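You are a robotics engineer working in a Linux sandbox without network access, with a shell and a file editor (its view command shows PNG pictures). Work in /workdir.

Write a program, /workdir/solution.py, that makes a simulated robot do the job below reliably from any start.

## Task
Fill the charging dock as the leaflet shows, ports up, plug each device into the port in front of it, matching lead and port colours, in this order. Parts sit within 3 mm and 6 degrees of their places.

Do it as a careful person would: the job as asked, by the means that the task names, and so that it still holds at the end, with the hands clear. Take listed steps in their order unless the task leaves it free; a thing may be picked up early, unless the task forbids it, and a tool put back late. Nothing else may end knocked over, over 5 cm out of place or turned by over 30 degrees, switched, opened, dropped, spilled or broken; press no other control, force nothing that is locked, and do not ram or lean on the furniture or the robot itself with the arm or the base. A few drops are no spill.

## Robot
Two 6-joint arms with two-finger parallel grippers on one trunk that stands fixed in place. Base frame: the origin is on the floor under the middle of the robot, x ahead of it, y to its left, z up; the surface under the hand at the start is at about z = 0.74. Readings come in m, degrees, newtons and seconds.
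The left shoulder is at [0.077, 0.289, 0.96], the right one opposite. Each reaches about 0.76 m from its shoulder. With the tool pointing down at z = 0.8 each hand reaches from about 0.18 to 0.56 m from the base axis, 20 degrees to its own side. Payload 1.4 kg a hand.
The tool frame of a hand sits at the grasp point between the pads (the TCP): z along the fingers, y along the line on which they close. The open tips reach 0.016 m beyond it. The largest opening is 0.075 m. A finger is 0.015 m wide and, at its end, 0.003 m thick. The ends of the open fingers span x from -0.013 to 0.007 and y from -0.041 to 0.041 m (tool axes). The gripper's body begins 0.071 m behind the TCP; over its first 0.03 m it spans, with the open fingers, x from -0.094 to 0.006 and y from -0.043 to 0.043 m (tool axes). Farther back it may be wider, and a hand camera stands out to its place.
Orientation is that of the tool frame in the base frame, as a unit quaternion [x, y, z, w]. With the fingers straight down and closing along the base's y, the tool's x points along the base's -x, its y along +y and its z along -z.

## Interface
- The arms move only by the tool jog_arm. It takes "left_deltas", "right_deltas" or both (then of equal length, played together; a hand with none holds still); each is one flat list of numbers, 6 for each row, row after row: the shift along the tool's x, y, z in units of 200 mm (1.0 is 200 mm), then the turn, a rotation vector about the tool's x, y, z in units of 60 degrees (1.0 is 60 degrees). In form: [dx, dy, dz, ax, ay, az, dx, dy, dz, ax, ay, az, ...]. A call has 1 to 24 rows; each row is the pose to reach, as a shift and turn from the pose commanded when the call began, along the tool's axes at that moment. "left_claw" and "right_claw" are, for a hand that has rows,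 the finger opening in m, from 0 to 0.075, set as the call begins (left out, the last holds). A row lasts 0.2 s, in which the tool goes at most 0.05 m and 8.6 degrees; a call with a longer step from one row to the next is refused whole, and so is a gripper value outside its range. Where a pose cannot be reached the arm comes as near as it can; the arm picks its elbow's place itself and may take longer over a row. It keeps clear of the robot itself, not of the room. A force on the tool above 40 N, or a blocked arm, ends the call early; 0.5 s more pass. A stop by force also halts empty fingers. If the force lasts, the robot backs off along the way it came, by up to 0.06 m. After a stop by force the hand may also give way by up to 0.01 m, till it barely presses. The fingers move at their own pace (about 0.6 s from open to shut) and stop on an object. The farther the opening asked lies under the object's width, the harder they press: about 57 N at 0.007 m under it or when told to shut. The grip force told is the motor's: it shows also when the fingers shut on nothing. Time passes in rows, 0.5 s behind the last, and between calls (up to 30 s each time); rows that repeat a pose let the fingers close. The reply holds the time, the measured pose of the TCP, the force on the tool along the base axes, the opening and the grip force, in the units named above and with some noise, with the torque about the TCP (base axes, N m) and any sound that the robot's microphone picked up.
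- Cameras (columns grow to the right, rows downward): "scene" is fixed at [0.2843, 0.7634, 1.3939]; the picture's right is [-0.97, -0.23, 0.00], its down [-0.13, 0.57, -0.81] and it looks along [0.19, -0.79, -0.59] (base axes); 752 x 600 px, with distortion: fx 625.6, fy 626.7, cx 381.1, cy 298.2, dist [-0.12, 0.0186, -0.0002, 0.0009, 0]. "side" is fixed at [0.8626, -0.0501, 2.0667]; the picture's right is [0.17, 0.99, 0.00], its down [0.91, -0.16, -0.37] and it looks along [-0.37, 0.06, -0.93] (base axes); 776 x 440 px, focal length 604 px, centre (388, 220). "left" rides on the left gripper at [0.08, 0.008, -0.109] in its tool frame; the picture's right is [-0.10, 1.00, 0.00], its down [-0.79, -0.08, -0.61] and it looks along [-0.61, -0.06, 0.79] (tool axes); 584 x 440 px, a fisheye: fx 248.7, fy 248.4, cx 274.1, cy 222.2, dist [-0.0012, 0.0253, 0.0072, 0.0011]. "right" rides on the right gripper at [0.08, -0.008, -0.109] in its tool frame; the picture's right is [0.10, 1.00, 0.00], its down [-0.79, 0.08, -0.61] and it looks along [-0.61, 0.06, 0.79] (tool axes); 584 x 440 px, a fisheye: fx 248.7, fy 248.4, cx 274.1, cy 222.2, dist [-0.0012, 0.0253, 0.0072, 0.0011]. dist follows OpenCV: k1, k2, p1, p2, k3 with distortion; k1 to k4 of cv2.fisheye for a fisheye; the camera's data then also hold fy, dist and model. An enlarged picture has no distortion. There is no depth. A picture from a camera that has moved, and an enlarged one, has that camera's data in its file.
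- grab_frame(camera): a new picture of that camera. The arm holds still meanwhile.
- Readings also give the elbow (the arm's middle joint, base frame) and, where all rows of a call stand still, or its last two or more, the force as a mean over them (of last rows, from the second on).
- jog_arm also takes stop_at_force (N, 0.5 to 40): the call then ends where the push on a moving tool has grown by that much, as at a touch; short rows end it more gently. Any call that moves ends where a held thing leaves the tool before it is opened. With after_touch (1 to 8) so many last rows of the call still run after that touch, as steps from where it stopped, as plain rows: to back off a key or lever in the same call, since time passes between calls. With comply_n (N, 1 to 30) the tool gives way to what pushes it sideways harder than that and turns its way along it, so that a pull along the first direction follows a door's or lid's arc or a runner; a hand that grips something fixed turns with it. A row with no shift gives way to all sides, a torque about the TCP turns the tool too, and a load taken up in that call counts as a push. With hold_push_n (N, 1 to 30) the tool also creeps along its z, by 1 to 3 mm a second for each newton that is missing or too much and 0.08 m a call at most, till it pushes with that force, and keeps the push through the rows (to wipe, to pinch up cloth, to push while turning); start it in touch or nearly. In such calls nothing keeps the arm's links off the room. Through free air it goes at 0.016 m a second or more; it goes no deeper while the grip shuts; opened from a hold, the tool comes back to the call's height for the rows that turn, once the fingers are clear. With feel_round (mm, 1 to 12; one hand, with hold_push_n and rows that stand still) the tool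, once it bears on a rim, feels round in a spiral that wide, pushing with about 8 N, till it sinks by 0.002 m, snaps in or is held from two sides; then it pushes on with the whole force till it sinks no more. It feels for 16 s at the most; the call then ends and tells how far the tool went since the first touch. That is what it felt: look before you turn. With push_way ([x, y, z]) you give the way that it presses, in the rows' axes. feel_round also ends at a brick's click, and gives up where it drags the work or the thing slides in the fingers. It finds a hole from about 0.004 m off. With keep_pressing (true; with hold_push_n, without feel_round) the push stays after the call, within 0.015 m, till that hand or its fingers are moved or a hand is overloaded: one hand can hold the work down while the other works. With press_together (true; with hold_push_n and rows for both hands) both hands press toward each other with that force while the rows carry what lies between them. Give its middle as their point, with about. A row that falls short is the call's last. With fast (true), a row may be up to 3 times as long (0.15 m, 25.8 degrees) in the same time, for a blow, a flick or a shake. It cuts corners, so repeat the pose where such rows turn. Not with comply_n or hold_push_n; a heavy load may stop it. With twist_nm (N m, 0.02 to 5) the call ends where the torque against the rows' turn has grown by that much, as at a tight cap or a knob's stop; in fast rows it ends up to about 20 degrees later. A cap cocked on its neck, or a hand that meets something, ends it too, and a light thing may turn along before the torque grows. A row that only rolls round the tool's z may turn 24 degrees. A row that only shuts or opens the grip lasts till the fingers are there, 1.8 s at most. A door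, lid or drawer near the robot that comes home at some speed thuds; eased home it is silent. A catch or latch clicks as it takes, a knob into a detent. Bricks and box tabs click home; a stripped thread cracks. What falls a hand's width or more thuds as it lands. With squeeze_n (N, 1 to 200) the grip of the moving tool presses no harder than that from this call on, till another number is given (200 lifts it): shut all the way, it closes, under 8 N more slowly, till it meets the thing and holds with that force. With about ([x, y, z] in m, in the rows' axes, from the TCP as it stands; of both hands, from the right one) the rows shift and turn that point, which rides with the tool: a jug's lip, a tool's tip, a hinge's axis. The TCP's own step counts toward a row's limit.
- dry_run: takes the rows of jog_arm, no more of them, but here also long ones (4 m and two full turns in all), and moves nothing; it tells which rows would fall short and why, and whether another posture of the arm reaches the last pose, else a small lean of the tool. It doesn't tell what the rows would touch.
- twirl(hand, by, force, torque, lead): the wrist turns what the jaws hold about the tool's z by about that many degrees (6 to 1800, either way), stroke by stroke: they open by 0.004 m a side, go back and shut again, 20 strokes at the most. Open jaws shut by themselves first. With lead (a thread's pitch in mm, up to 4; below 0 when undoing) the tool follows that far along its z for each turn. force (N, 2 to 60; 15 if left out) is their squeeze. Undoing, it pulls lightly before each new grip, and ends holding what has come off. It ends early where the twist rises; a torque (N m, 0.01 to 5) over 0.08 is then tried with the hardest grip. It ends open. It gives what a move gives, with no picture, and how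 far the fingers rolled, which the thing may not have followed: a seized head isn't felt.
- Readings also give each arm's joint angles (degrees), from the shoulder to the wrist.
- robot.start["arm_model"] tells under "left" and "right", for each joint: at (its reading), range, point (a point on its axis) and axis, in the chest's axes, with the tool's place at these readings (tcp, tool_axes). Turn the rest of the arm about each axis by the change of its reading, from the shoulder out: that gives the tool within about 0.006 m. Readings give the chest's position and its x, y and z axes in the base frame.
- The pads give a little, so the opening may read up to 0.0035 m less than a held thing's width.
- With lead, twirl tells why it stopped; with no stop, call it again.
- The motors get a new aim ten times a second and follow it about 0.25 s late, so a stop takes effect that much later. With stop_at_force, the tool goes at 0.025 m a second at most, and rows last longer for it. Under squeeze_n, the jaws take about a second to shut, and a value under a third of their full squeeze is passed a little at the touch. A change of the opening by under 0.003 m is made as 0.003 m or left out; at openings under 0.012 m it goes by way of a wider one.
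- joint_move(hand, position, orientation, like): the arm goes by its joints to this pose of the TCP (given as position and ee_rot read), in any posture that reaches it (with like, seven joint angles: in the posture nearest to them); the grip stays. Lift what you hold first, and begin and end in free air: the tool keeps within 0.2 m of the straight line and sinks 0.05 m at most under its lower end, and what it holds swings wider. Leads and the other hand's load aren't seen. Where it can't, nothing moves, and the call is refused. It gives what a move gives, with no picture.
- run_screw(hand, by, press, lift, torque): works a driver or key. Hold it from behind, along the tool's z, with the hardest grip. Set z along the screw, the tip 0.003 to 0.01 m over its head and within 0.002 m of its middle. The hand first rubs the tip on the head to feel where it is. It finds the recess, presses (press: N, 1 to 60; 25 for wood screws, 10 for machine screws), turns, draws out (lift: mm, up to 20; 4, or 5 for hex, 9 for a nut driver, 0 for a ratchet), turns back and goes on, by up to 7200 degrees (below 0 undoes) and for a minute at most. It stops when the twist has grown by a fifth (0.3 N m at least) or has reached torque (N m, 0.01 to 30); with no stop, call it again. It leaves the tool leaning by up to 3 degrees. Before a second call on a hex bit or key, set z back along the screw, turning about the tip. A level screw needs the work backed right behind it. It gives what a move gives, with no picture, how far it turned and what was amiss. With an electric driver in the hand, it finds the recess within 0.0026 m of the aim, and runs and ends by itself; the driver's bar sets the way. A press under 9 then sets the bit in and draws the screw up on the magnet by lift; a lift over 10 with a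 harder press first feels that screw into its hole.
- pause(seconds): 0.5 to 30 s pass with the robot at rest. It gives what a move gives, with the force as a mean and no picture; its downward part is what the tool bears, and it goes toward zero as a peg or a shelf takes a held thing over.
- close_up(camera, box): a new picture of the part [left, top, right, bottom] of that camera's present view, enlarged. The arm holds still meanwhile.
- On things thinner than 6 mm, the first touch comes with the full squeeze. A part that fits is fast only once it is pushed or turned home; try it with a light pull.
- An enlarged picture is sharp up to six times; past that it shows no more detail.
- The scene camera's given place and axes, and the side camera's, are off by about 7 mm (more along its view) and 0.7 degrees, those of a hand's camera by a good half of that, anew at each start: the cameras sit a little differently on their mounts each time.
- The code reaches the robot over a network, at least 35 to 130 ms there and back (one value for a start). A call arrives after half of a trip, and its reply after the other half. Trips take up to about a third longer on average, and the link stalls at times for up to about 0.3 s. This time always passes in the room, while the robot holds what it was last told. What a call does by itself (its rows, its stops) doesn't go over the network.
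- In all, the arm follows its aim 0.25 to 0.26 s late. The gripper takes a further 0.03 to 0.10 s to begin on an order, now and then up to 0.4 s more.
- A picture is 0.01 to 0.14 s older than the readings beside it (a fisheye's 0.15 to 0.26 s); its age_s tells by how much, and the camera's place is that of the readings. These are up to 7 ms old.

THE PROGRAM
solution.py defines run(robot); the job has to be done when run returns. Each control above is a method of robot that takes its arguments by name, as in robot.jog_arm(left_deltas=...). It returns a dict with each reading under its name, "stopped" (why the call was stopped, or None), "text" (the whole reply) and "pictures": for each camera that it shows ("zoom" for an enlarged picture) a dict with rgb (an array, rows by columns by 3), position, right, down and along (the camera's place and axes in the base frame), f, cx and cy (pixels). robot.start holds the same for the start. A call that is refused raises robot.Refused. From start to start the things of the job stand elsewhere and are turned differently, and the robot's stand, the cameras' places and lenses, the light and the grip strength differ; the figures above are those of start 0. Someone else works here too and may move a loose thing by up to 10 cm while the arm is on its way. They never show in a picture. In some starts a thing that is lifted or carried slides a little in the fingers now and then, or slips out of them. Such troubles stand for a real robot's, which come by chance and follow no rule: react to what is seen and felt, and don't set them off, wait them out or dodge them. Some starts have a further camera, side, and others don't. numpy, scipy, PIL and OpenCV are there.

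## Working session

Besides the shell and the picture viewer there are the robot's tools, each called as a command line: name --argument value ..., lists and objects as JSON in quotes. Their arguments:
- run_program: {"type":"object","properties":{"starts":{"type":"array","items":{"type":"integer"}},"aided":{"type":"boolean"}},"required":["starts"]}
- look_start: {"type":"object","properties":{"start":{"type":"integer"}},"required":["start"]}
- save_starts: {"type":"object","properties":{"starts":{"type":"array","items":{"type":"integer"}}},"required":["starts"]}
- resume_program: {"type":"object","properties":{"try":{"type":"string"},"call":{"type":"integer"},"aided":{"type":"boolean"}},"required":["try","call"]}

Start 0 reads:
t: 0.0
left_position: [0.3175, 0.103, 0.9684]
left_ee_rot: [0.001, 1.0, -0.003, 0.0]
left_ft_force: [-1.5, -0.7, 0.0]
left_moment: [-0.01, -0.03, 0.03]
left_width: 0.0751
left_finger_force: 0.1
left_joint angles: [33.0, 19.3, 0.0, 84.6, 75.9, 89.7, 32.9]
left_elbow: [0.1499, 0.242, 1.2089]
right_position: [0.2979, -0.1511, 0.9681]
right_ee_rot: [0.0, 1.0, 0.002, 0.0]
right_ft_force: [-0.5, -0.1, 0.2]
right_moment: [0.01, -0.06, 0.02]
right_width: 0.0751
right_finger_force: 0.1
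right_joint angles: [27.8, 10.1, 0.0, 96.3, 73.5, 89.8, 27.7]
right_elbow: [0.1192, -0.2688, 1.2202]
chest position: [0.0001, -0.0001, 0.9601]
chest axes: [[1.0, -0.0002, 0.0], [0.0002, 1.0, 0.0], [0.0, 0.0, 1.0]]
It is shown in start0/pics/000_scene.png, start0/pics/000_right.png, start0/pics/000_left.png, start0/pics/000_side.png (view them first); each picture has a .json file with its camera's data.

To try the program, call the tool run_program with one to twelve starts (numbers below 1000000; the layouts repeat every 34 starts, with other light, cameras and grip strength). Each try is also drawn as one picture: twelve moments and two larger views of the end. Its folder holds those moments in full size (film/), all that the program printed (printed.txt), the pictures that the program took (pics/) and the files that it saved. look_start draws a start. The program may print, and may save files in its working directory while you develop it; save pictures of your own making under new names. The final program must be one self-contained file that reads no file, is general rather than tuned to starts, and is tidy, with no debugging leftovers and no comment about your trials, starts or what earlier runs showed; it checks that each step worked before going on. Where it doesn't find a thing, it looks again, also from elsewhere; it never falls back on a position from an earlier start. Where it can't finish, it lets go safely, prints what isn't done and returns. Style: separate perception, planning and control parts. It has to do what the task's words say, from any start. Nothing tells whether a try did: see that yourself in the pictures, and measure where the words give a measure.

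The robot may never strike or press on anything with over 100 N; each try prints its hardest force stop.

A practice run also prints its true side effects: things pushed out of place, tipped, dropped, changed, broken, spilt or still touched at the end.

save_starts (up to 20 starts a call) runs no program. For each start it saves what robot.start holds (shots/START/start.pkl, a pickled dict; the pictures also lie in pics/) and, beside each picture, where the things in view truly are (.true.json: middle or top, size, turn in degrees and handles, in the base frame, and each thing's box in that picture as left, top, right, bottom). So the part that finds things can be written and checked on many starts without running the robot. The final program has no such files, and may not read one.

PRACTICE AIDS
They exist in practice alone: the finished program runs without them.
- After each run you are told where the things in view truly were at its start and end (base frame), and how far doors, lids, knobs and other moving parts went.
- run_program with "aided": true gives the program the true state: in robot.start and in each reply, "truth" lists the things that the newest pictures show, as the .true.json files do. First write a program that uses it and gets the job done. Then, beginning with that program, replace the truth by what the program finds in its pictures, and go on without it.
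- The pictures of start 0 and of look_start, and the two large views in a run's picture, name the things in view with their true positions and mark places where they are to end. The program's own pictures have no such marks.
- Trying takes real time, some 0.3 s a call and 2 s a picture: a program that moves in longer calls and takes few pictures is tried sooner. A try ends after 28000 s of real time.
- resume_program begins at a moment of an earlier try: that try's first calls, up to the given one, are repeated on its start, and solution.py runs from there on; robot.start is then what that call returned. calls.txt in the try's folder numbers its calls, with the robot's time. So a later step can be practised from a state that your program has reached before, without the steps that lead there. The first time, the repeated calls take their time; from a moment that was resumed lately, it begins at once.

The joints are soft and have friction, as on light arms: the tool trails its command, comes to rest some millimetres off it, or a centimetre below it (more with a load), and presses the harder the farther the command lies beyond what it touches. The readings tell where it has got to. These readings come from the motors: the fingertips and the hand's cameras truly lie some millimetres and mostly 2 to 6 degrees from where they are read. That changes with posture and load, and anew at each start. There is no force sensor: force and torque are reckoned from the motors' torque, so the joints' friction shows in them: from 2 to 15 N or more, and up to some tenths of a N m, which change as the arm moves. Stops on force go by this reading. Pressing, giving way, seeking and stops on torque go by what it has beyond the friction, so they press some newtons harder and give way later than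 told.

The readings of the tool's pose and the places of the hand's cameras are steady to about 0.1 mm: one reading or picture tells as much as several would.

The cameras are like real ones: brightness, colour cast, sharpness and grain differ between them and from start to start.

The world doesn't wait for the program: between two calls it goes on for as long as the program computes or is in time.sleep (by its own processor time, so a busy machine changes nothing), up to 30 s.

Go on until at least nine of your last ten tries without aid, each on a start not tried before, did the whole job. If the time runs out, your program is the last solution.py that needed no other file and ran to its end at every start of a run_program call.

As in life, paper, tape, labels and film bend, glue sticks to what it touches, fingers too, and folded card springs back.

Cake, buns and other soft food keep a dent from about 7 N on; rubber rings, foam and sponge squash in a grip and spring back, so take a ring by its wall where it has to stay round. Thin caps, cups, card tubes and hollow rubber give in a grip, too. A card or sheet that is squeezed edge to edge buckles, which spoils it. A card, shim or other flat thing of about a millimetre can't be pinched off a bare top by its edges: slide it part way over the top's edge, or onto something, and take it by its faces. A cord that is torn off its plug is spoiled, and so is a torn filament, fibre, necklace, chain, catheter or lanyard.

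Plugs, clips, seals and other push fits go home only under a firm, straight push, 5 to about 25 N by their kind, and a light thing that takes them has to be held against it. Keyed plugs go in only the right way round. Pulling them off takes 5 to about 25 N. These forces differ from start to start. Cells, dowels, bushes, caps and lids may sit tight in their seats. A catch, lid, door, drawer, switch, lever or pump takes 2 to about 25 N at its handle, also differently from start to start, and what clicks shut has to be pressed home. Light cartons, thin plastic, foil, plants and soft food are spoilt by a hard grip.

```bash
cd /workdir; ls -laR . | head -60; nproc; free -g; python3 -c "import sys,numpy,scipy,cv2,PIL;print(sys.version,numpy.__version__,scipy.__version__,cv2.__version__)"
```

```text
.:
total 16
drwxr-xr-x  4 agent agent 4096 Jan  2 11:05 .
drwxr-xr-x 22 root  root  4096 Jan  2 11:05 ..
drwxr-xr-x  2 agent agent 4096 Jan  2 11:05 pics
drwxr-xr-x  3 agent agent 4096 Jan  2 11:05 start0

./pics:
total 8
drwxr-xr-x 2 agent agent 4096 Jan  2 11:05 .
drwxr-xr-x 4 agent agent 4096 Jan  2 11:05 ..

./start0:
total 12
drwxr-xr-x 3 agent agent 4096 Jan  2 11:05 .
drwxr-xr-x 4 agent agent 4096 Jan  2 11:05 ..
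drwxr-xr-x 2 agent agent 4096 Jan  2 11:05 pics

./start0/pics:
total 1776
drwxr-xr-x 2 agent agent   4096 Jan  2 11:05 .
drwxr-xr-x 3 agent agent   4096 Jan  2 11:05 ..
-rw-r--r-- 1 agent agent    275 Jan  1  1970 000_left.json
-rw-r--r-- 1 agent agent 404719 Jan  1  1970 000_left.png
-rw-r--r-- 1 agent agent    273 Jan  1  1970 000_right.json
-rw-r--r-- 1 agent agent 351159 Jan  1  1970 000_right.png
-rw-r--r-- 1 agent agent    276 Jan  1  1970 000_scene.json
-rw-r--r-- 1 agent agent 553575 Jan  1  1970 000_scene.png
-rw-r--r-- 1 agent agent    198 Jan  1  1970 000_side.json
-rw-r--r-- 1 agent agent 477204 Jan  1  1970 000_side.png
2
               total        used        free      shared  buff/cache   available
Mem:               3           0           3           0           0           3
Swap:              0           0           0
3.13.15 (main, Aug  5 2026, 12:25:43) [GCC 15.3.0] 2.3.5 1.16.1 4.12.0
```

View /workdir/start0/pics/000_scene.png

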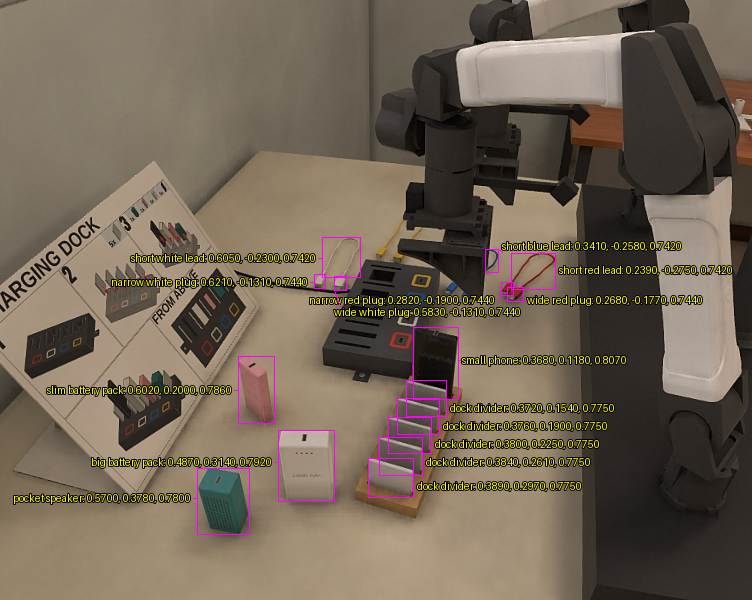

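View /workdir/start0/pics/000_right.png

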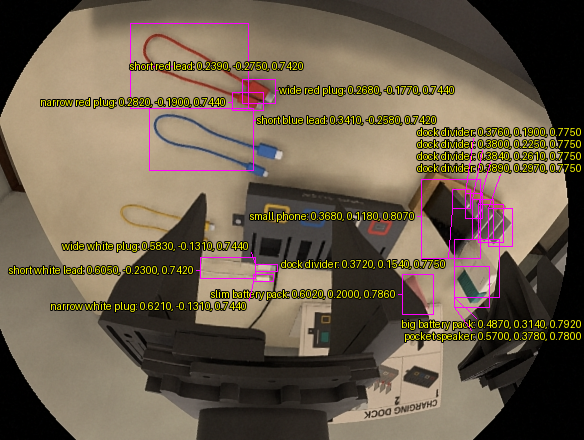

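View /workdir/start0/pics/000_left.png

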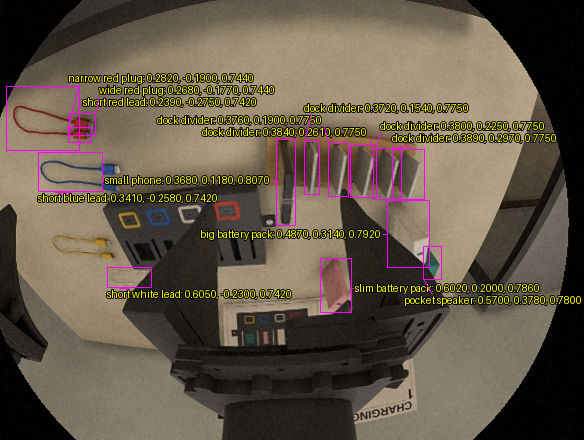

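View /workdir/start0/pics/000_side.png

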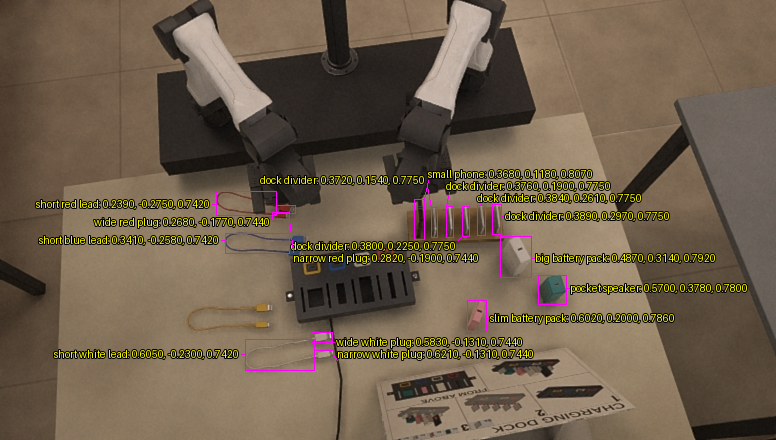

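save_starts --starts '[0,1,2,3,4,5,6,7,8,9,10,11,12,13,14,15,16,17,18,19]'

```text
shots/0: start.pkl, pics/000_scene.true.json, pics/000_right.true.json, pics/000_left.true.json, pics/000_side.true.json
shots/1: start.pkl, pics/000_scene.true.json, pics/000_right.true.json, pics/000_left.true.json, pics/000_side.true.json
shots/2: start.pkl, pics/000_scene.true.json, pics/000_right.true.json, pics/000_left.true.json, pics/000_side.true.json
shots/3: start.pkl, pics/000_scene.true.json, pics/000_right.true.json, pics/000_left.true.json, pics/000_side.true.json
shots/4: start.pkl, pics/000_scene.true.json, pics/000_right.true.json, pics/000_left.true.json, pics/000_side.true.json
shots/5: start.pkl, pics/000_scene.true.json, pics/000_right.true.json, pics/000_left.true.json, pics/000_side.true.json
shots/6: start.pkl, pics/000_scene.true.json, pics/000_right.true.json, pics/000_left.true.json, pics/000_side.true.json
shots/7: start.pkl, pics/000_scene.true.json, pics/000_right.true.json, pics/000_left.true.json, pics/000_side.true.json
shots/8: start.pkl, pics/000_scene.true.json, pics/000_right.true.json, pics/000_left.true.json, pics/000_side.true.json
shots/9: start.pkl, pics/000_scene.true.json, pics/000_right.true.json, pics/000_left.true.json, pics/000_side.true.json
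shots/10: start.pkl, pics/000_scene.true.json, pics/000_right.true.json, pics/000_left.true.json, pics/000_side.true.json
shots/11: start.pkl, pics/000_scene.true.json, pics/000_right.true.json, pics/000_left.true.json, pics/000_side.true.json
shots/12: start.pkl, pics/000_scene.true.json, pics/000_right.true.json, pics/000_left.true.json, pics/000_side.true.json
shots/13: start.pkl, pics/000_scene.true.json, pics/000_right.true.json, pics/000_left.true.json, pics/000_side.true.json
shots/14: start.pkl, pics/000_scene.true.json, pics/000_right.true.json, pics/000_left.true.json, pics/000_side.true.json
shots/15: start.pkl, pics/000_scene.true.json, pics/000_right.true.json, pics/000_left.true.json, pics/000_side.true.json
shots/16: start.pkl, pics/000_scene.true.json, pics/000_right.true.json, pics/000_left.true.json, pics/000_side.true.json
shots/17: start.pkl, pics/000_scene.true.json, pics/000_right.true.json, pics/000_left.true.json, pics/000_side.true.json
shots/18: start.pkl, pics/000_scene.true.json, pics/000_right.true.json, pics/000_left.true.json, pics/000_side.true.json
shots/19: start.pkl, pics/000_scene.true.json, pics/000_right.true.json, pics/000_left.true.json, pics/000_side.true.json
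```

```bash
cd /workdir; cat start0/pics/*.json; ls -R shots | head -40
```

```text
{"position": [0.2379, 0.1123, 1.0771], "right": [0.1006, 0.9949, -0.0057], "down": [0.7856, -0.076, 0.6139], "along": [0.6104, -0.0663, -0.7893], "f": 248.7, "cx": 274.1, "cy": 222.2, "fy": 248.4, "dist": [-0.0012, 0.0253, 0.0072, 0.0011], "model": "fisheye", "age_s": 0.211}{"position": [0.2175, -0.1591, 1.0766], "right": [-0.0968, 0.9953, 0.0043], "down": [0.7858, 0.0738, 0.614], "along": [0.6109, 0.0629, -0.7892], "f": 248.7, "cx": 274.1, "cy": 222.2, "fy": 248.4, "dist": [-0.0012, 0.0253, 0.0072, 0.0011], "model": "fisheye", "age_s": 0.22}{"position": [0.2843, 0.7634, 1.3939], "right": [-0.9735, -0.2286, 0.0], "down": [-0.1338, 0.5699, -0.8107], "along": [0.1854, -0.7893, -0.5854], "f": 625.6, "cx": 381.1, "cy": 298.2, "fy": 626.7, "dist": [-0.12, 0.0186, -0.0002, 0.0009, 0], "model": "radial", "age_s": 0.042}{"position": [0.8626, -0.0501, 2.0667], "right": [0.1722, 0.9851, 0.0], "down": [0.9142, -0.1598, -0.3724], "along": [-0.3669, 0.0641, -0.9281], "f": 604.4, "cx": 388.0, "cy": 220.0, "age_s": 0.026}shots:
0
1
10
11
12
13
14
15
16
17
18
19
2
3
4
5
6
7
8
9

shots/0:
pics
start.pkl

shots/0/pics:
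000_left.json
000_left.png
000_left.true.json
000_right.json
000_right.png
000_right.true.json
000_scene.json
000_scene.png
000_scene.true.json
000_side.json
000_side.png
000_side.true.json
```

```bash
cd /workdir; cat shots/0/pics/000_side.true.json; echo; python3 -c "
import pickle,pprint
s=pickle.load(open('shots/0/start.pkl','rb'))
for k,v in s.items():
    if k=='pictures':
        for c,p in v.items(): print(c,{a:(b.shape if a=='rgb' else b) for a,b in p.items()})
    else: print(k,':',v)
"
```

```text
{"time_s": 0.0, "things": [{"name": "dock divider", "centre": [0.389, 0.297, 0.775], "size": [0.005, 0.056, 0.06], "yaw": -97.0, "tilt": 0, "foot_top_z": [0.745, 0.805], "box": [492, 204, 501, 234]}, {"name": "dock divider", "centre": [0.384, 0.261, 0.775], "size": [0.005, 0.056, 0.06], "yaw": -97.0, "tilt": 0, "foot_top_z": [0.745, 0.805], "box": [477, 205, 485, 235]}, {"name": "dock divider", "centre": [0.38, 0.225, 0.775], "size": [0.005, 0.056, 0.06], "yaw": -97.0, "tilt": 0, "foot_top_z": [0.745, 0.805], "box": [462, 206, 469, 236]}, {"name": "dock divider", "centre": [0.376, 0.19, 0.775], "size": [0.005, 0.056, 0.06], "yaw": -97.0, "tilt": 0, "foot_top_z": [0.745, 0.805], "box": [446, 206, 453, 237]}, {"name": "dock divider", "centre": [0.372, 0.154, 0.775], "size": [0.005, 0.056, 0.06], "yaw": -97.0, "tilt": 0, "foot_top_z": [0.745, 0.805], "box": [431, 207, 437, 237]}, {"name": "small phone", "centre": [0.368, 0.118, 0.807], "size": [0.01, 0.059, 0.124], "yaw": -97.0, "tilt": 0, "foot_top_z": [0.745, 0.869], "box": [414, 199, 424, 239]}, {"name": "big battery pack", "centre": [0.487, 0.314, 0.792], "size": [0.026, 0.058, 0.104], "yaw": 104.0, "tilt": 0, "foot_top_z": [0.74, 0.844], "box": [500, 236, 531, 277]}, {"name": "slim battery pack", "centre": [0.602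, 0.2, 0.786], "size": [0.017, 0.046, 0.092], "yaw": -121.0, "tilt": 0, "foot_top_z": [0.74, 0.832], "box": [467, 300, 486, 331]}, {"name": "pocket speaker", "centre": [0.57, 0.378, 0.78], "size": [0.032, 0.04, 0.08], "yaw": 93.0, "tilt": 0, "foot_top_z": [0.74, 0.82], "box": [538, 275, 566, 304]}, {"name": "short red lead", "centre": [0.239, -0.275, 0.742], "corners": [[0.277, -0.209, 0.744], [0.259, -0.197, 0.744], [0.199, -0.324, 0.742], [0.224, -0.338, 0.742]], "top_z": 0.744, "box": [216, 191, 276, 215]}, {"name": "wide red plug", "centre": [0.268, -0.177, 0.744], "size": [0.017, 0.009, 0.035], "yaw": -24.0, "tilt": 90, "foot_top_z": [0.74, 0.749], "box": [276, 205, 295, 213]}, {"name": "narrow red plug", "centre": [0.282, -0.19, 0.744], "size": [0.013, 0.008, 0.032], "yaw": -16.0, "tilt": 90, "foot_top_z": [0.74, 0.748], "box": [272, 212, 289, 219]}, {"name": "short white lead", "centre": [0.605, -0.23, 0.742], "corners": [[0.62, -0.296, 0.742], [0.622, -0.151, 0.744], [0.584, -0.153, 0.744], [0.595, -0.298, 0.742]], "top_z": 0.744, "box": [245, 339, 314, 370]}, {"name": "wide white plug", "centre": [0.583, -0.131, 0.744], "size": [0.017, 0.009, 0.035], "yaw": 2.0, "tilt": 90, "foot_top_z": [0.74, 0.749], "box": [311, 332, 332, 342]}, {"name": "narrow white plug", "centre": [0.621, -0.131, 0.744], "size": [0.013, 0.008, 0.032], "yaw": 2.0, "tilt": 90, "foot_top_z": [0.74, 0.748], "box": [314, 350, 333, 359]}, {"name": "short blue lead", "centre": [0.341, -0.258, 0.742], "corners": [[0.376, -0.188, 0.744], [0.347, -0.176, 0.744], [0.314, -0.319, 0.742], [0.337, -0.324, 0.742]], "top_z": 0.744, "box": [225, 233, 289, 253]}]}
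stopped : None
text : t: 0.0
left_position: [0.3175, 0.103, 0.9684]
left_ee_rot: [0.001, 1.0, -0.003, 0.0]
left_ft_force: [-1.5, -0.7, 0.0]
left_moment: [-0.01, -0.03, 0.03]
left_width: 0.0751
left_finger_force: 0.1
left_joint angles: [33.0, 19.3, 0.0, 84.6, 75.9, 89.7, 32.9]
left_elbow: [0.1499, 0.242, 1.2089]
right_position: [0.2979, -0.1511, 0.9681]
right_ee_rot: [0.0, 1.0, 0.002, 0.0]
right_ft_force: [-0.5, -0.1, 0.2]
right_moment: [0.01, -0.06, 0.02]
right_width: 0.0751
right_finger_force: 0.1
right_joint angles: [27.8, 10.1, 0.0, 96.3, 73.5, 89.8, 27.7]
right_elbow: [0.1192, -0.2688, 1.2202]
chest position: [0.0001, -0.0001, 0.9601]
chest axes: [[1.0, -0.0002, 0.0], [0.0002, 1.0, 0.0], [0.0, 0.0, 1.0]]
t : 0.0
left_position : [0.3175, 0.103, 0.9684]
left_ee_rot : [0.001, 1.0, -0.003, 0.0]
left_ft_force : [-1.5, -0.7, 0.0]
left_moment : [-0.01, -0.03, 0.03]
left_width : 0.0751
left_finger_force : 0.1
left_joint angles : [33.0, 19.3, 0.0, 84.6, 75.9, 89.7, 32.9]
left_elbow : [0.1499, 0.242, 1.2089]
right_position : [0.2979, -0.1511, 0.9681]
right_ee_rot : [0.0, 1.0, 0.002, 0.0]
right_ft_force : [-0.5, -0.1, 0.2]
right_moment : [0.01, -0.06, 0.02]
right_width : 0.0751
right_finger_force : 0.1
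right_joint angles : [27.8, 10.1, 0.0, 96.3, 73.5, 89.8, 27.7]
right_elbow : [0.1192, -0.2688, 1.2202]
chest position : [0.0001, -0.0001, 0.9601]
chest axes : [[1.0, -0.0002, 0.0], [0.0002, 1.0, 0.0], [0.0, 0.0, 1.0]]
scene {'position': array([0.2843, 0.7634, 1.3939]), 'right': array([-0.9735, -0.2286,  0.    ]), 'down': array([-0.1338,  0.5699, -0.8107]), 'along': array([ 0.1854, -0.7893, -0.5854]), 'f': 625.6, 'cx': 381.1, 'cy': 298.2, 'fy': 626.7, 'dist': array([-0.12  ,  0.0186, -0.0002,  0.0009,  0.    ]), 'model': 'radial', 'age_s': 0.042, 'rgb': (600, 752, 3)}
right {'position': array([ 0.2175, -0.1591,  1.0766]), 'right': array([-0.0968,  0.9953,  0.0043]), 'down': array([0.7858, 0.0738, 0.614 ]), 'along': array([ 0.6109,  0.0629, -0.7892]), 'f': 248.7, 'cx': 274.1, 'cy': 222.2, 'fy': 248.4, 'dist': array([-0.0012,  0.0253,  0.0072,  0.0011]), 'model': 'fisheye', 'age_s': 0.22, 'rgb': (440, 584, 3)}
left {'position': array([0.2379, 0.1123, 1.0771]), 'right': array([ 0.1006,  0.9949, -0.0057]), 'down': array([ 0.7856, -0.076 ,  0.6139]), 'along': array([ 0.6104, -0.0663, -0.7893]), 'f': 248.7, 'cx': 274.1, 'cy': 222.2, 'fy': 248.4, 'dist': array([-0.0012,  0.0253,  0.0072,  0.0011]), 'model': 'fisheye', 'age_s': 0.211, 'rgb': (440, 584, 3)}
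side {'position': array([ 0.8626, -0.0501,  2.0667]), 'right': array([0.1722, 0.9851, 0.    ]), 'down': array([ 0.9142, -0.1598, -0.3724]), 'along': array([-0.3669,  0.0641, -0.9281]), 'f': 604.4, 'cx': 388.0, 'cy': 220.0, 'age_s': 0.026, 'rgb': (440, 776, 3)}
arm_model : {'left': {'at': [33.04, 19.26, 0.0, 84.6, 75.93, 89.72, 32.92], 'range': [[-148.0, 173.0], [-88.0, 118.0], [0.0, 0.0], [2.0, 175.0], [-88.0, 88.0], [2.0, 178.0], [-118.0, 118.0]], 'point': [[0.06, 0.3, -0.0409], [0.0768, 0.2891, 0.0], [0.0768, 0.2891, 0.0], [0.1498, 0.2416, 0.2492], [0.3612, 0.1041, 0.2488], [0.3946, 0.0824, 0.1749], [0.3615, 0.1037, 0.1395]], 'axis': [[0.0, 0.0, -1.0], [0.5453, 0.8383, 0.0], [0.0, 0.0, 0.0], [0.5453, 0.8383, 0.0], [0.5453, 0.8383, 0.0], [0.8383, -0.5453, 0.0035], [-0.0003, 0.006, 1.0]], 'slides': [False, False, False, False, False, False, False], 'tcp': [0.3175, 0.103, 0.0084], 'tool_axes': [[-1.0, 0.0021, -0.0003], [0.0021, 1.0, -0.006], [0.0003, -0.006, -1.0]]}, 'right': {'at': [27.75, 10.1, 0.0, 96.27, 73.49, 89.81, 27.73], 'range': [[-148.0, 173.0], [-88.0, 118.0], [0.0, 0.0], [2.0, 175.0], [-88.0, 88.0], [2.0, 178.0], [-118.0, 118.0]], 'point': [[0.06, -0.3, -0.0409], [0.0777, -0.2907, 0.0], [0.0777, -0.2907, 0.0], [0.1186, -0.2691, 0.2599], [0.3416, -0.1518, 0.2485], [0.3768, -0.1333, 0.1746], [0.3419, -0.1516, 0.1392]], 'axis': [[0.0, 0.0, 1.0], [-0.4656, 0.885, 0.0], [0.0, 0.0, 0.0], [-0.4656, 0.885, 0.0], [-0.4656, 0.885, 0.0], [-0.885, -0.4656, -0.0026], [0.0008, 0.0042, -1.0]], 'slides': [False, False, False, False, False, False, False], 'tcp': [0.298, -0.151, 0.0081], 'tool_axes': [[-1.0, -0.0004, -0.0008], [-0.0004, 1.0, 0.0042], [0.0008, 0.0042, -1.0]]}}
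```

```bash
cd /workdir; python3 -c "
from PIL import Image
for g in range(5):
    W=Image.new('RGB',(1504,1200))
    for i in range(4):
        W.paste(Image.open(f'shots/{g*4+i}/pics/000_scene.png'),((i%2)*752,(i//2)*600))
    W.save(f'pics/m{g}.png')
"; ls shots/*/pics/000_side.png | wc -l
```

```text
20
```

View /workdir/pics/m0.png

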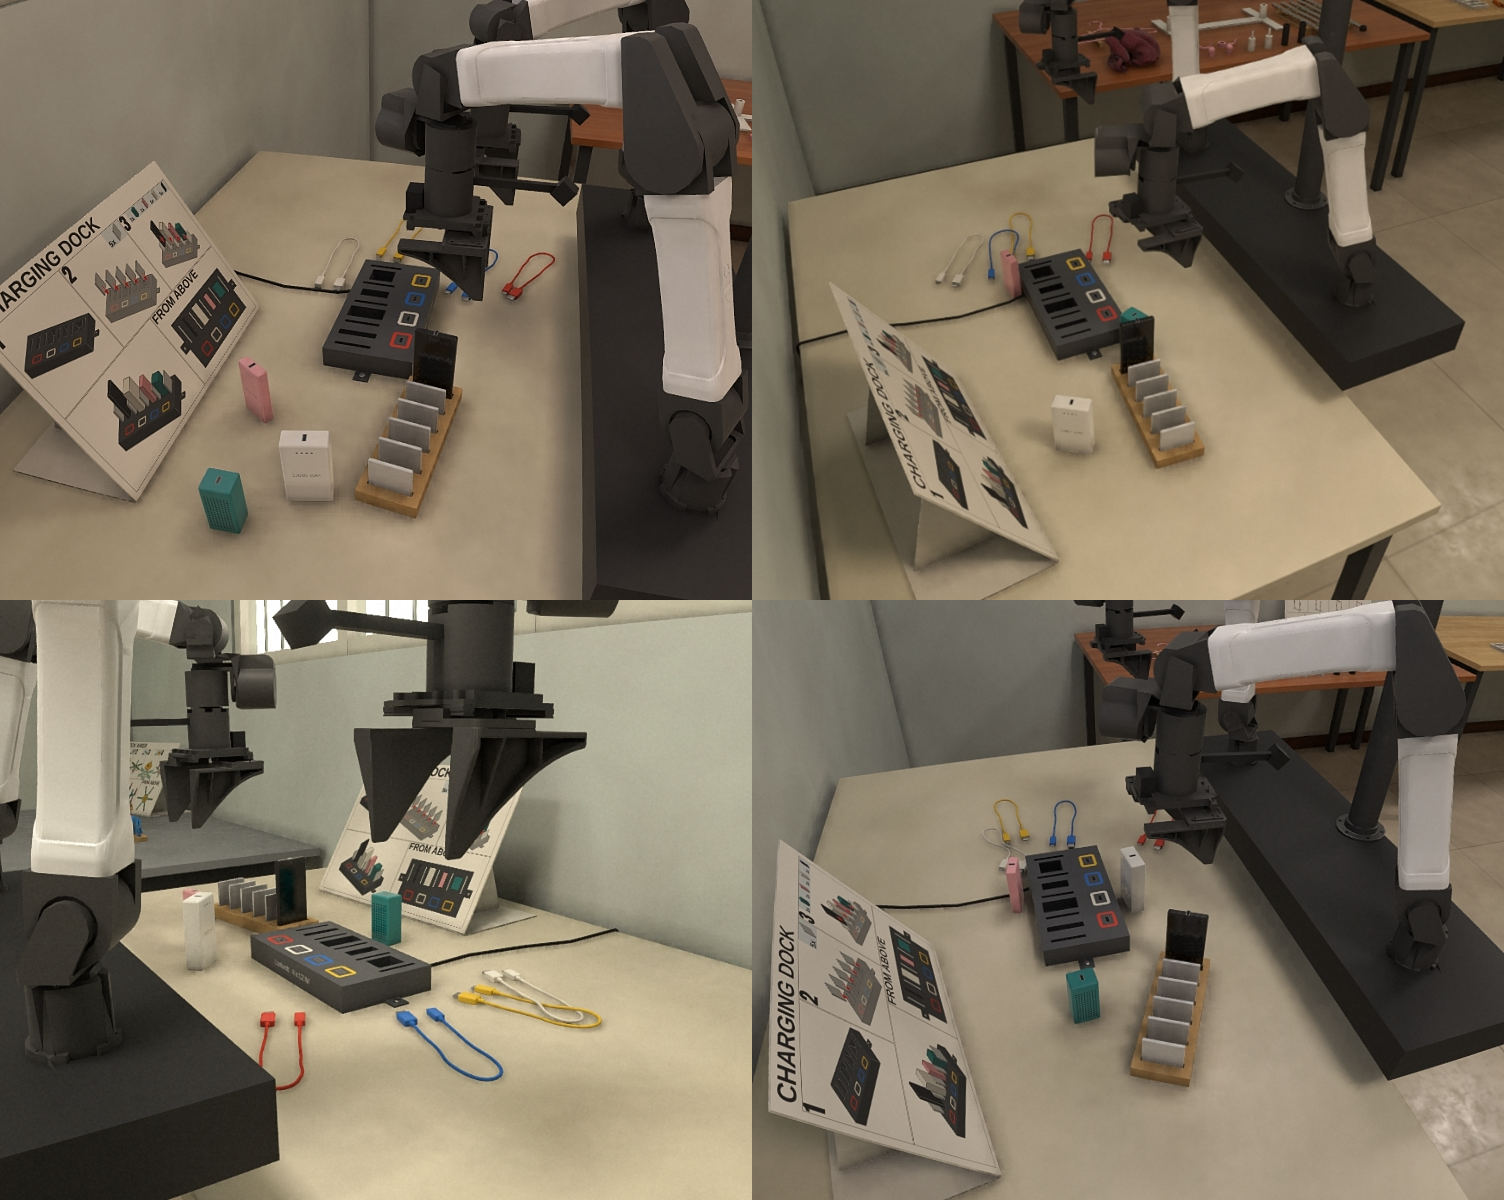

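View /workdir/pics/m1.png

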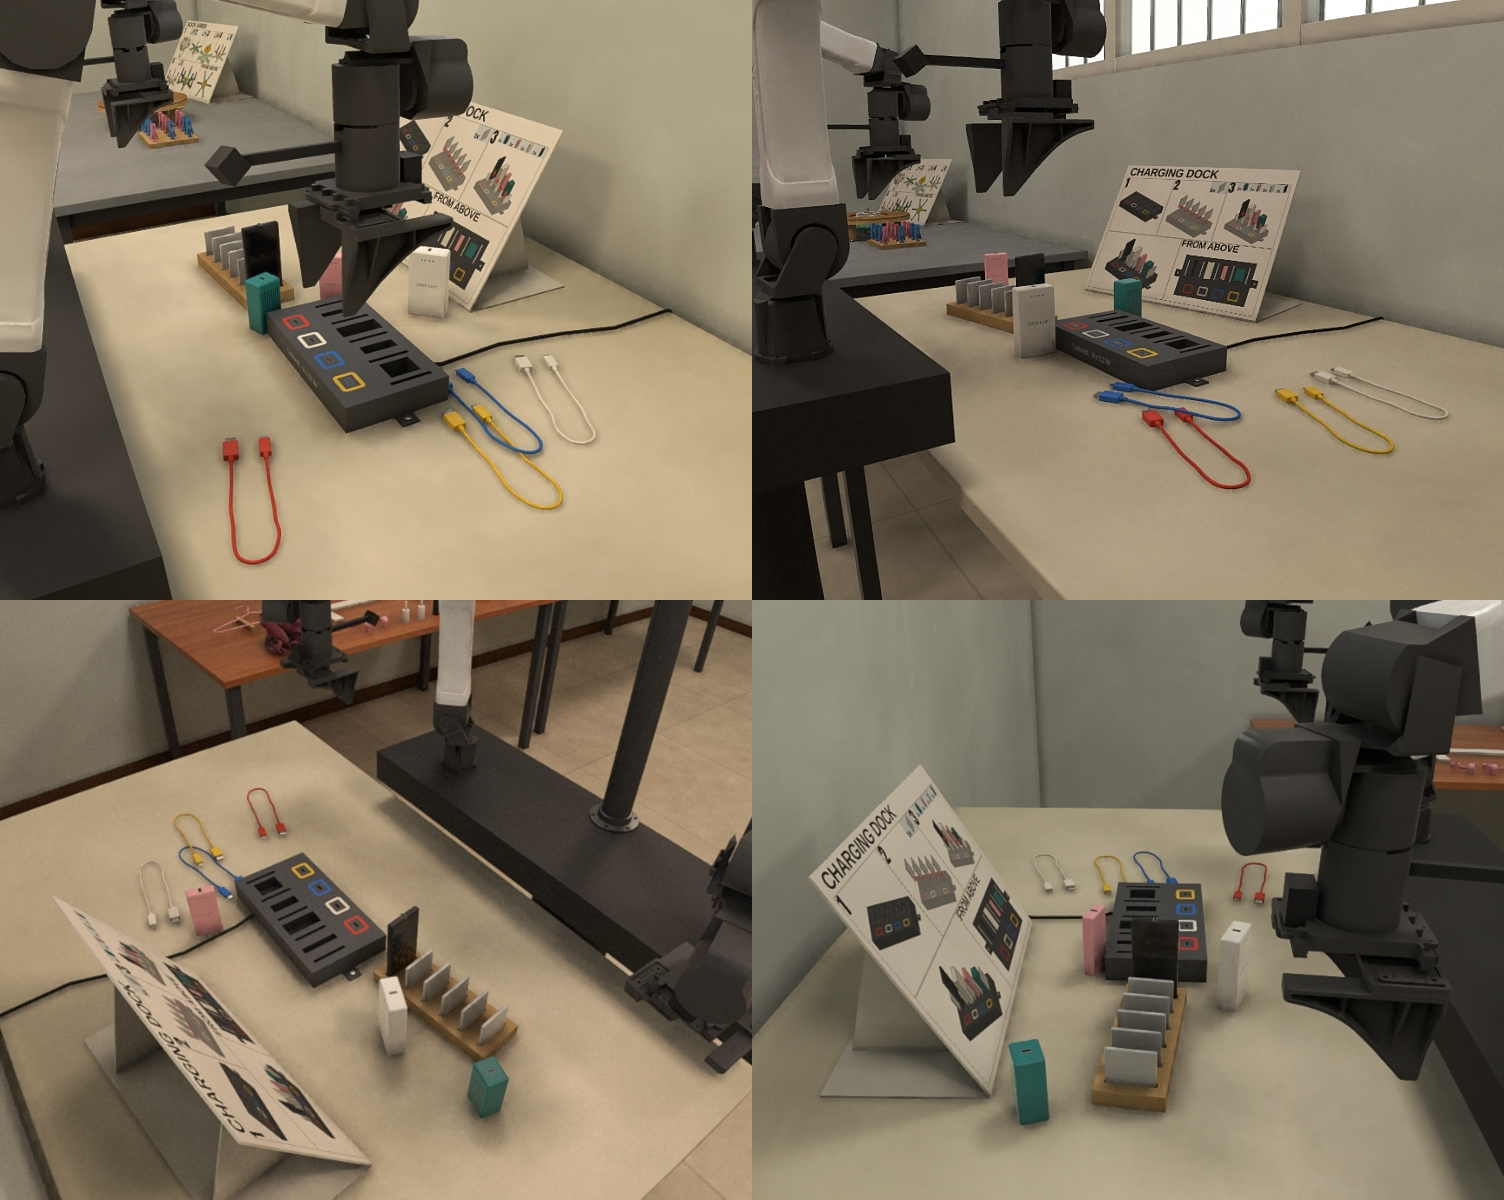

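View /workdir/pics/m2.png

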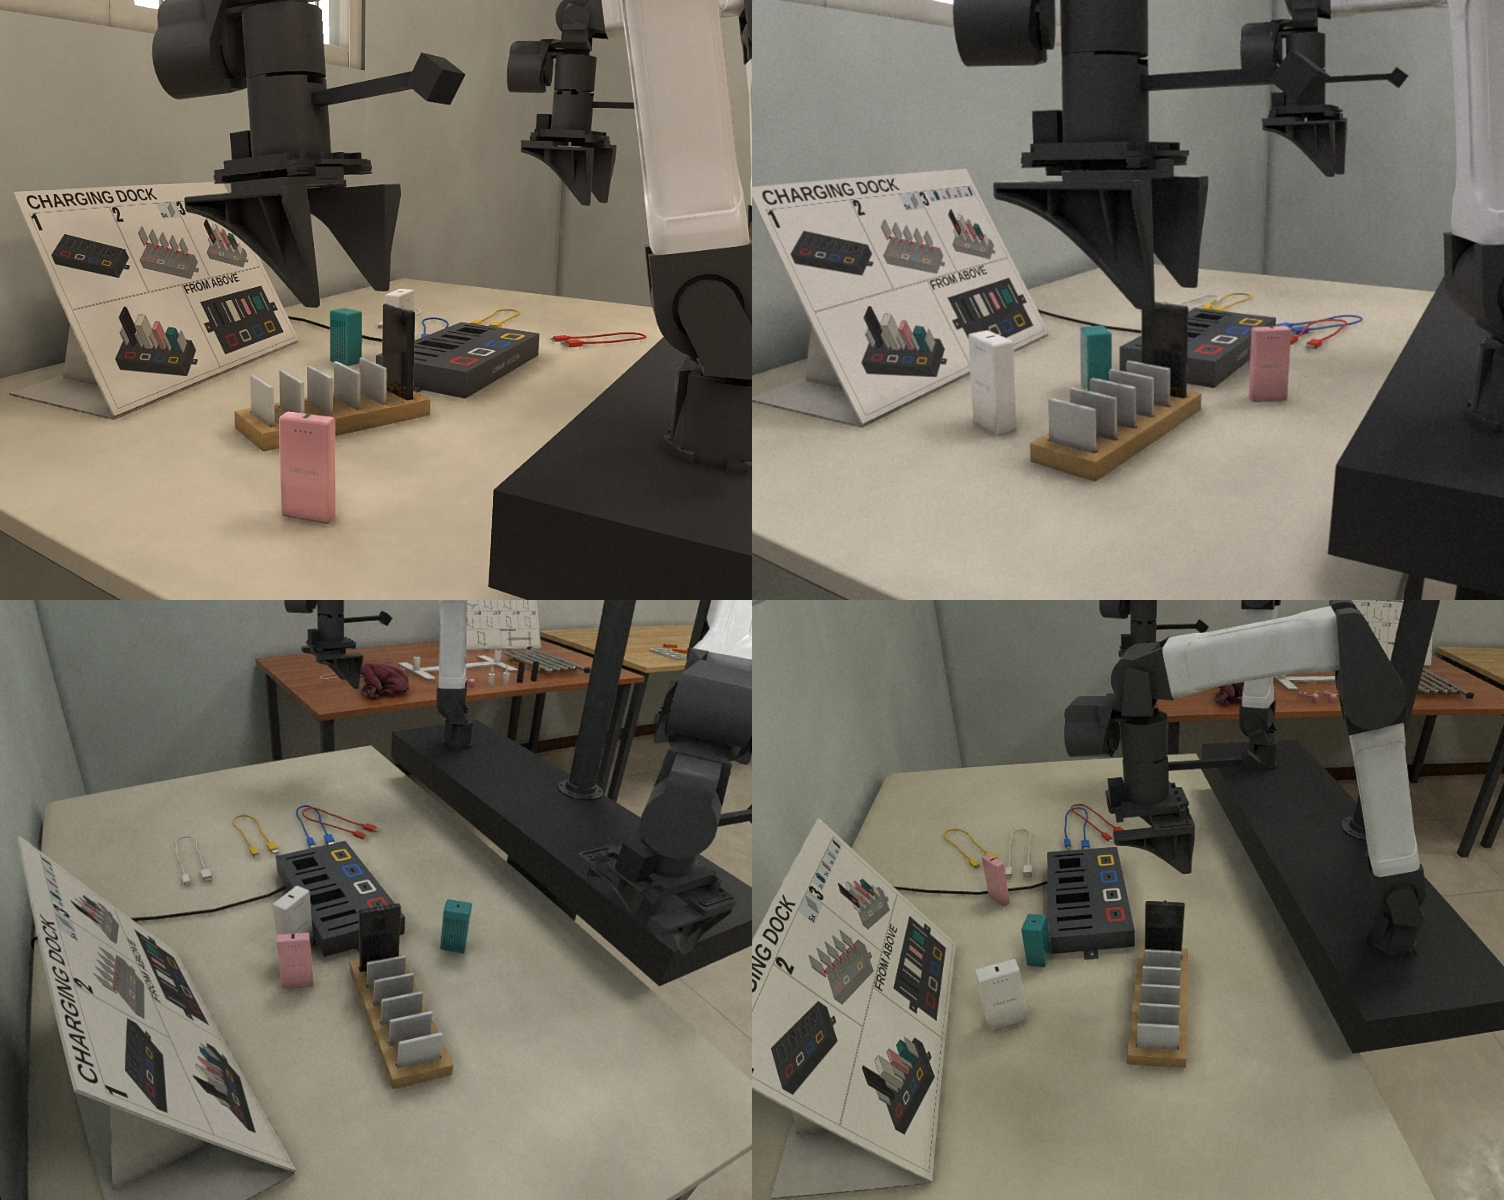

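save_starts --starts '[20,21,22,23,24,25,26,27,28,29,30,31,32,33]'

```text
shots/20: start.pkl, pics/000_scene.true.json, pics/000_right.true.json, pics/000_left.true.json, pics/000_side.true.json
shots/21: start.pkl, pics/000_scene.true.json, pics/000_right.true.json, pics/000_left.true.json, pics/000_side.true.json
shots/22: start.pkl, pics/000_scene.true.json, pics/000_right.true.json, pics/000_left.true.json, pics/000_side.true.json
shots/23: start.pkl, pics/000_scene.true.json, pics/000_right.true.json, pics/000_left.true.json, pics/000_side.true.json
shots/24: start.pkl, pics/000_scene.true.json, pics/000_right.true.json, pics/000_left.true.json, pics/000_side.true.json
shots/25: start.pkl, pics/000_scene.true.json, pics/000_right.true.json, pics/000_left.true.json, pics/000_side.true.json
shots/26: start.pkl, pics/000_scene.true.json, pics/000_right.true.json, pics/000_left.true.json, pics/000_side.true.json
shots/27: start.pkl, pics/000_scene.true.json, pics/000_right.true.json, pics/000_left.true.json, pics/000_side.true.json
shots/28: start.pkl, pics/000_scene.true.json, pics/000_right.true.json, pics/000_left.true.json, pics/000_side.true.json
shots/29: start.pkl, pics/000_scene.true.json, pics/000_right.true.json, pics/000_left.true.json, pics/000_side.true.json
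shots/30: start.pkl, pics/000_scene.true.json, pics/000_right.true.json, pics/000_left.true.json, pics/000_side.true.json
shots/31: start.pkl, pics/000_scene.true.json, pics/000_right.true.json, pics/000_left.true.json, pics/000_side.true.json
shots/32: start.pkl, pics/000_scene.true.json, pics/000_right.true.json, pics/000_left.true.json, pics/000_side.true.json
shots/33: start.pkl, pics/000_scene.true.json, pics/000_right.true.json, pics/000_left.true.json, pics/000_side.true.json
```

```bash
cd /workdir; cat > tr.py <<'E'
import json,glob,pickle,numpy as np
def truth(s):
    T={}
    for f in sorted(glob.glob(f'shots/{s}/pics/*.true.json')):
        for t in json.load(open(f))['things']:
            k=t['name']
            if k=='dock divider': k+=str(t['centre'])
            T.setdefault(k,t)
    return T
def start(s): return pickle.load(open(f'shots/{s}/start.pkl','rb'))
E
python3 -c "
from tr import *
names=set()
for s in range(34):
    T=truth(s); S=start(s)
    names|={k.split('[')[0] for k in T}
    o=f'{s:2d} '
    for k in ['small phone','big battery pack','slim battery pack','pocket speaker']:
        t=T.get(k); o+=(f\"{k[:4]} {t['centre'][0]:.3f},{t['centre'][1]:.3f},{t['foot_top_z'][0]:.3f} y{t['yaw']:.0f} | \" if t else '-- | ')
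    print(o, list(S['pictures']), np.round(S['pictures']['scene']['position'],2))
print(names)
for k in ['small phone','big battery pack','slim battery pack','pocket speaker','wide red plug','narrow red plug']:
    print(k,{tuple(truth(s)[k]['size']) for s in range(34) if k in truth(s)})
"

```

```text
 0 smal 0.368,0.118,0.745 y-97 | big  0.487,0.314,0.740 y104 | slim 0.602,0.200,0.740 y-121 | pock 0.570,0.378,0.740 y93 |  ['scene', 'right', 'left', 'side'] [0.28 0.76 1.39]
 1 smal 0.431,0.220,0.745 y-94 | big  0.583,0.325,0.740 y57 | slim 0.564,-0.087,0.740 y11 | pock 0.407,0.153,0.740 y-155 |  ['scene', 'right', 'left', 'side'] [0.79 1.03 1.63]
 2 smal 0.517,0.205,0.745 y-80 | big  0.331,0.143,0.740 y-44 | slim 0.357,0.226,0.740 y11 | pock 0.619,0.077,0.740 y-170 |  ['scene', 'right', 'left', 'side'] [-0.04 -0.83  1.1 ]
 3 smal 0.337,0.149,0.745 y-117 | big  0.370,-0.038,0.740 y-174 | slim 0.572,-0.081,0.740 y-11 | pock 0.502,0.188,0.740 y-85 |  ['scene', 'right', 'left', 'side'] [0.56 0.7  1.4 ]
 4 smal 0.439,0.133,0.745 y-85 | big  0.643,-0.023,0.740 y-135 | slim 0.525,0.055,0.740 y-127 | pock 0.410,0.050,0.740 y-70 |  ['scene', 'right', 'left', 'side'] [ 0.13 -0.82  1.24]
 5 smal 0.477,0.019,0.745 y-77 | big  0.416,-0.106,0.740 y87 | slim 0.534,0.279,0.740 y81 | pock 0.624,-0.057,0.740 y-84 |  ['scene', 'right', 'left', 'side'] [-0.02 -0.94  1.04]
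 6 smal 0.417,-0.014,0.745 y-82 | big  0.502,0.075,0.740 y157 | slim 0.623,-0.280,0.740 y-106 | pock 0.466,0.233,0.740 y-13 |  ['scene', 'right', 'left', 'side'] [0.85 0.52 1.53]
 7 smal 0.475,0.046,0.745 y-97 | big  0.373,0.024,0.740 y-21 | slim 0.562,-0.051,0.740 y163 | pock 0.601,0.253,0.740 y21 |  ['scene', 'right', 'left', 'side'] [0.47 0.84 1.27]
 8 smal 0.458,0.063,0.745 y-114 | big  0.582,-0.141,0.740 y-171 | slim 0.373,0.344,0.740 y105 | pock 0.632,-0.070,0.740 y-100 |  ['scene', 'right', 'left', 'side'] [0.01 0.79 1.04]
 9 smal 0.432,0.126,0.745 y-94 | big  0.574,0.265,0.740 y-112 | slim 0.331,0.037,0.740 y127 | pock 0.535,0.108,0.740 y46 |  ['scene', 'right', 'left', 'side'] [0.08 0.86 1.06]
10 smal 0.484,0.202,0.745 y-98 | big  0.580,0.096,0.740 y123 | slim 0.601,0.170,0.740 y72 | pock 0.347,0.188,0.740 y51 |  ['scene', 'right', 'left', 'side'] [0.74 0.77 1.35]
11 smal 0.367,0.181,0.745 y-102 | big  0.614,0.264,0.740 y106 | slim 0.639,-0.030,0.740 y-139 | pock 0.566,0.139,0.740 y164 |  ['scene', 'right', 'left', 'side'] [0.51 0.84 1.39]
12 smal 0.529,0.117,0.745 y-63 | big  0.395,-0.125,0.740 y173 | slim 0.426,-0.006,0.740 y-95 | pock 0.654,0.097,0.740 y-177 |  ['scene', 'right', 'left', 'side'] [0.29 0.58 1.63]
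13 smal 0.513,0.089,0.745 y-91 | big  0.477,0.364,0.740 y-121 | slim 0.354,-0.120,0.740 y102 | pock 0.260,0.069,0.740 y74 |  ['scene', 'right', 'left', 'side'] [-0.05  0.3   1.67]
14 smal 0.438,0.125,0.745 y-91 | big  0.606,0.289,0.740 y-174 | slim 0.661,-0.145,0.740 y-87 | pock 0.291,0.147,0.740 y-112 |  ['scene', 'right', 'left', 'side'] [0.69 0.71 1.5 ]
15 smal 0.554,0.098,0.745 y-95 | big  0.370,-0.039,0.740 y-90 | slim 0.429,-0.164,0.740 y70 | pock 0.577,0.357,0.740 y170 |  ['scene', 'right', 'left', 'side'] [ 0.26 -0.94  1.19]
16 smal 0.476,0.128,0.745 y-100 | big  0.582,0.000,0.740 y-30 | slim 0.322,0.270,0.740 y-21 | pock 0.222,0.082,0.740 y-138 |  ['scene', 'right', 'left', 'side'] [ 0.26 -0.91  1.27]
17 smal 0.454,0.145,0.745 y-98 | big  0.626,0.373,0.740 y151 | slim 0.632,0.063,0.740 y165 | pock 0.251,0.241,0.740 y-138 |  ['scene', 'right', 'left', 'side'] [0.39 0.68 1.58]
18 smal 0.337,0.138,0.745 y-101 | big  0.546,0.211,0.740 y106 | slim 0.577,0.088,0.740 y12 | pock 0.662,0.346,0.740 y-4 |  ['scene', 'right', 'left', 'side'] [0.01 0.78 1.09]
19 smal 0.353,0.028,0.745 y-110 | big  0.510,0.334,0.740 y153 | slim 0.628,-0.139,0.740 y112 | pock 0.331,0.341,0.740 y-13 |  ['scene', 'right', 'left', 'side'] [-0.   -0.02  1.79]
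20 smal 0.341,0.135,0.745 y-118 | big  0.553,0.284,0.740 y154 | slim 0.558,0.490,0.740 y-166 | pock 0.652,0.027,0.740 y17 |  ['scene', 'right', 'left', 'side'] [0.89 0.68 1.45]
21 smal 0.457,0.221,0.745 y-112 | big  0.606,0.010,0.740 y-64 | slim 0.353,0.081,0.740 y-106 | pock 0.618,0.314,0.740 y-125 |  ['scene', 'right', 'left', 'side'] [ 0.39 -0.63  1.6 ]
22 smal 0.545,0.071,0.745 y-84 | big  0.335,-0.021,0.740 y-141 | slim 0.618,0.310,0.740 y-131 | pock 0.366,0.063,0.740 y75 |  ['scene', 'right', 'left', 'side'] [0.26 0.54 1.64]
23 smal 0.395,0.074,0.745 y-102 | big  0.530,0.074,0.740 y-175 | slim 0.567,0.219,0.740 y-125 | pock 0.512,0.377,0.740 y79 |  ['scene', 'right', 'left', 'side'] [0.12 0.49 1.63]
24 smal 0.482,0.213,0.745 y-89 | big  0.305,0.115,0.740 y-149 | slim 0.381,0.380,0.740 y25 | pock 0.580,0.060,0.740 y-117 |  ['scene', 'right', 'left', 'side'] [0.45 1.05 1.65]
25 smal 0.329,0.126,0.745 y-110 | big  0.501,0.384,0.740 y16 | slim 0.546,0.113,0.740 y86 | pock 0.586,0.018,0.740 y102 |  ['scene', 'right', 'left', 'side'] [0.06 0.72 1.38]
26 smal 0.457,0.080,0.745 y-74 | big  0.267,-0.113,0.740 y31 | slim 0.586,0.238,0.740 y-93 | pock 0.620,0.312,0.740 y-100 |  ['scene', 'right', 'left', 'side'] [ 0.17 -0.94  1.15]
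27 smal 0.554,0.068,0.745 y-85 | big  0.327,-0.098,0.740 y-164 | slim 0.419,0.060,0.740 y-137 | pock 0.521,0.372,0.740 y-106 |  ['scene', 'right', 'left', 'side'] [ 0.16 -0.91  1.06]
28 smal 0.448,0.063,0.745 y-85 | big  0.635,-0.023,0.740 y-164 | slim 0.565,0.109,0.740 y21 | pock 0.561,0.257,0.740 y-28 |  ['scene', 'right', 'left', 'side'] [0.56 0.8  1.39]
29 smal 0.441,0.112,0.745 y-93 | big  0.309,-0.041,0.740 y179 | slim 0.562,-0.104,0.740 y157 | pock 0.528,0.189,0.740 y21 |  ['scene', 'right', 'left', 'side'] [ 0.18 -0.87  1.22]
30 smal 0.465,0.214,0.745 y-88 | big  0.360,0.116,0.740 y42 | slim 0.560,0.412,0.740 y171 | pock 0.611,0.358,0.740 y-28 |  ['scene', 'right', 'left', 'side'] [0.09 0.43 1.68]
31 smal 0.449,0.072,0.745 y-84 | big  0.249,-0.036,0.740 y8 | slim 0.348,-0.175,0.740 y93 | pock 0.553,0.143,0.740 y-173 |  ['scene', 'right', 'left', 'side'] [ 0.86 -0.72  1.43]
32 smal 0.528,0.091,0.745 y-90 | big  0.588,0.021,0.740 y84 | slim 0.592,-0.082,0.740 y135 | pock 0.373,0.043,0.740 y-57 |  ['scene', 'right', 'left', 'side'] [0.74 0.95 1.74]
33 smal 0.499,0.191,0.745 y-88 | big  0.582,0.129,0.740 y-109 | slim 0.331,0.306,0.740 y102 | pock 0.587,0.343,0.740 y-116 |  ['scene', 'right', 'left', 'side'] [0.24 0.95 1.09]
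{'big battery pack', 'dock divider', 'wide white plug', 'short blue lead', 'short red lead', 'pocket speaker', 'narrow red plug', 'wide red plug', 'slim battery pack', 'short white lead', 'narrow white plug', 'small phone'}
small phone {(0.01, 0.059, 0.124)}
big battery pack {(0.026, 0.058, 0.104)}
slim battery pack {(0.017, 0.046, 0.092)}
pocket speaker {(0.032, 0.04, 0.08)}
wide red plug {(0.017, 0.009, 0.035)}
narrow red plug {(0.013, 0.008, 0.032)}
```

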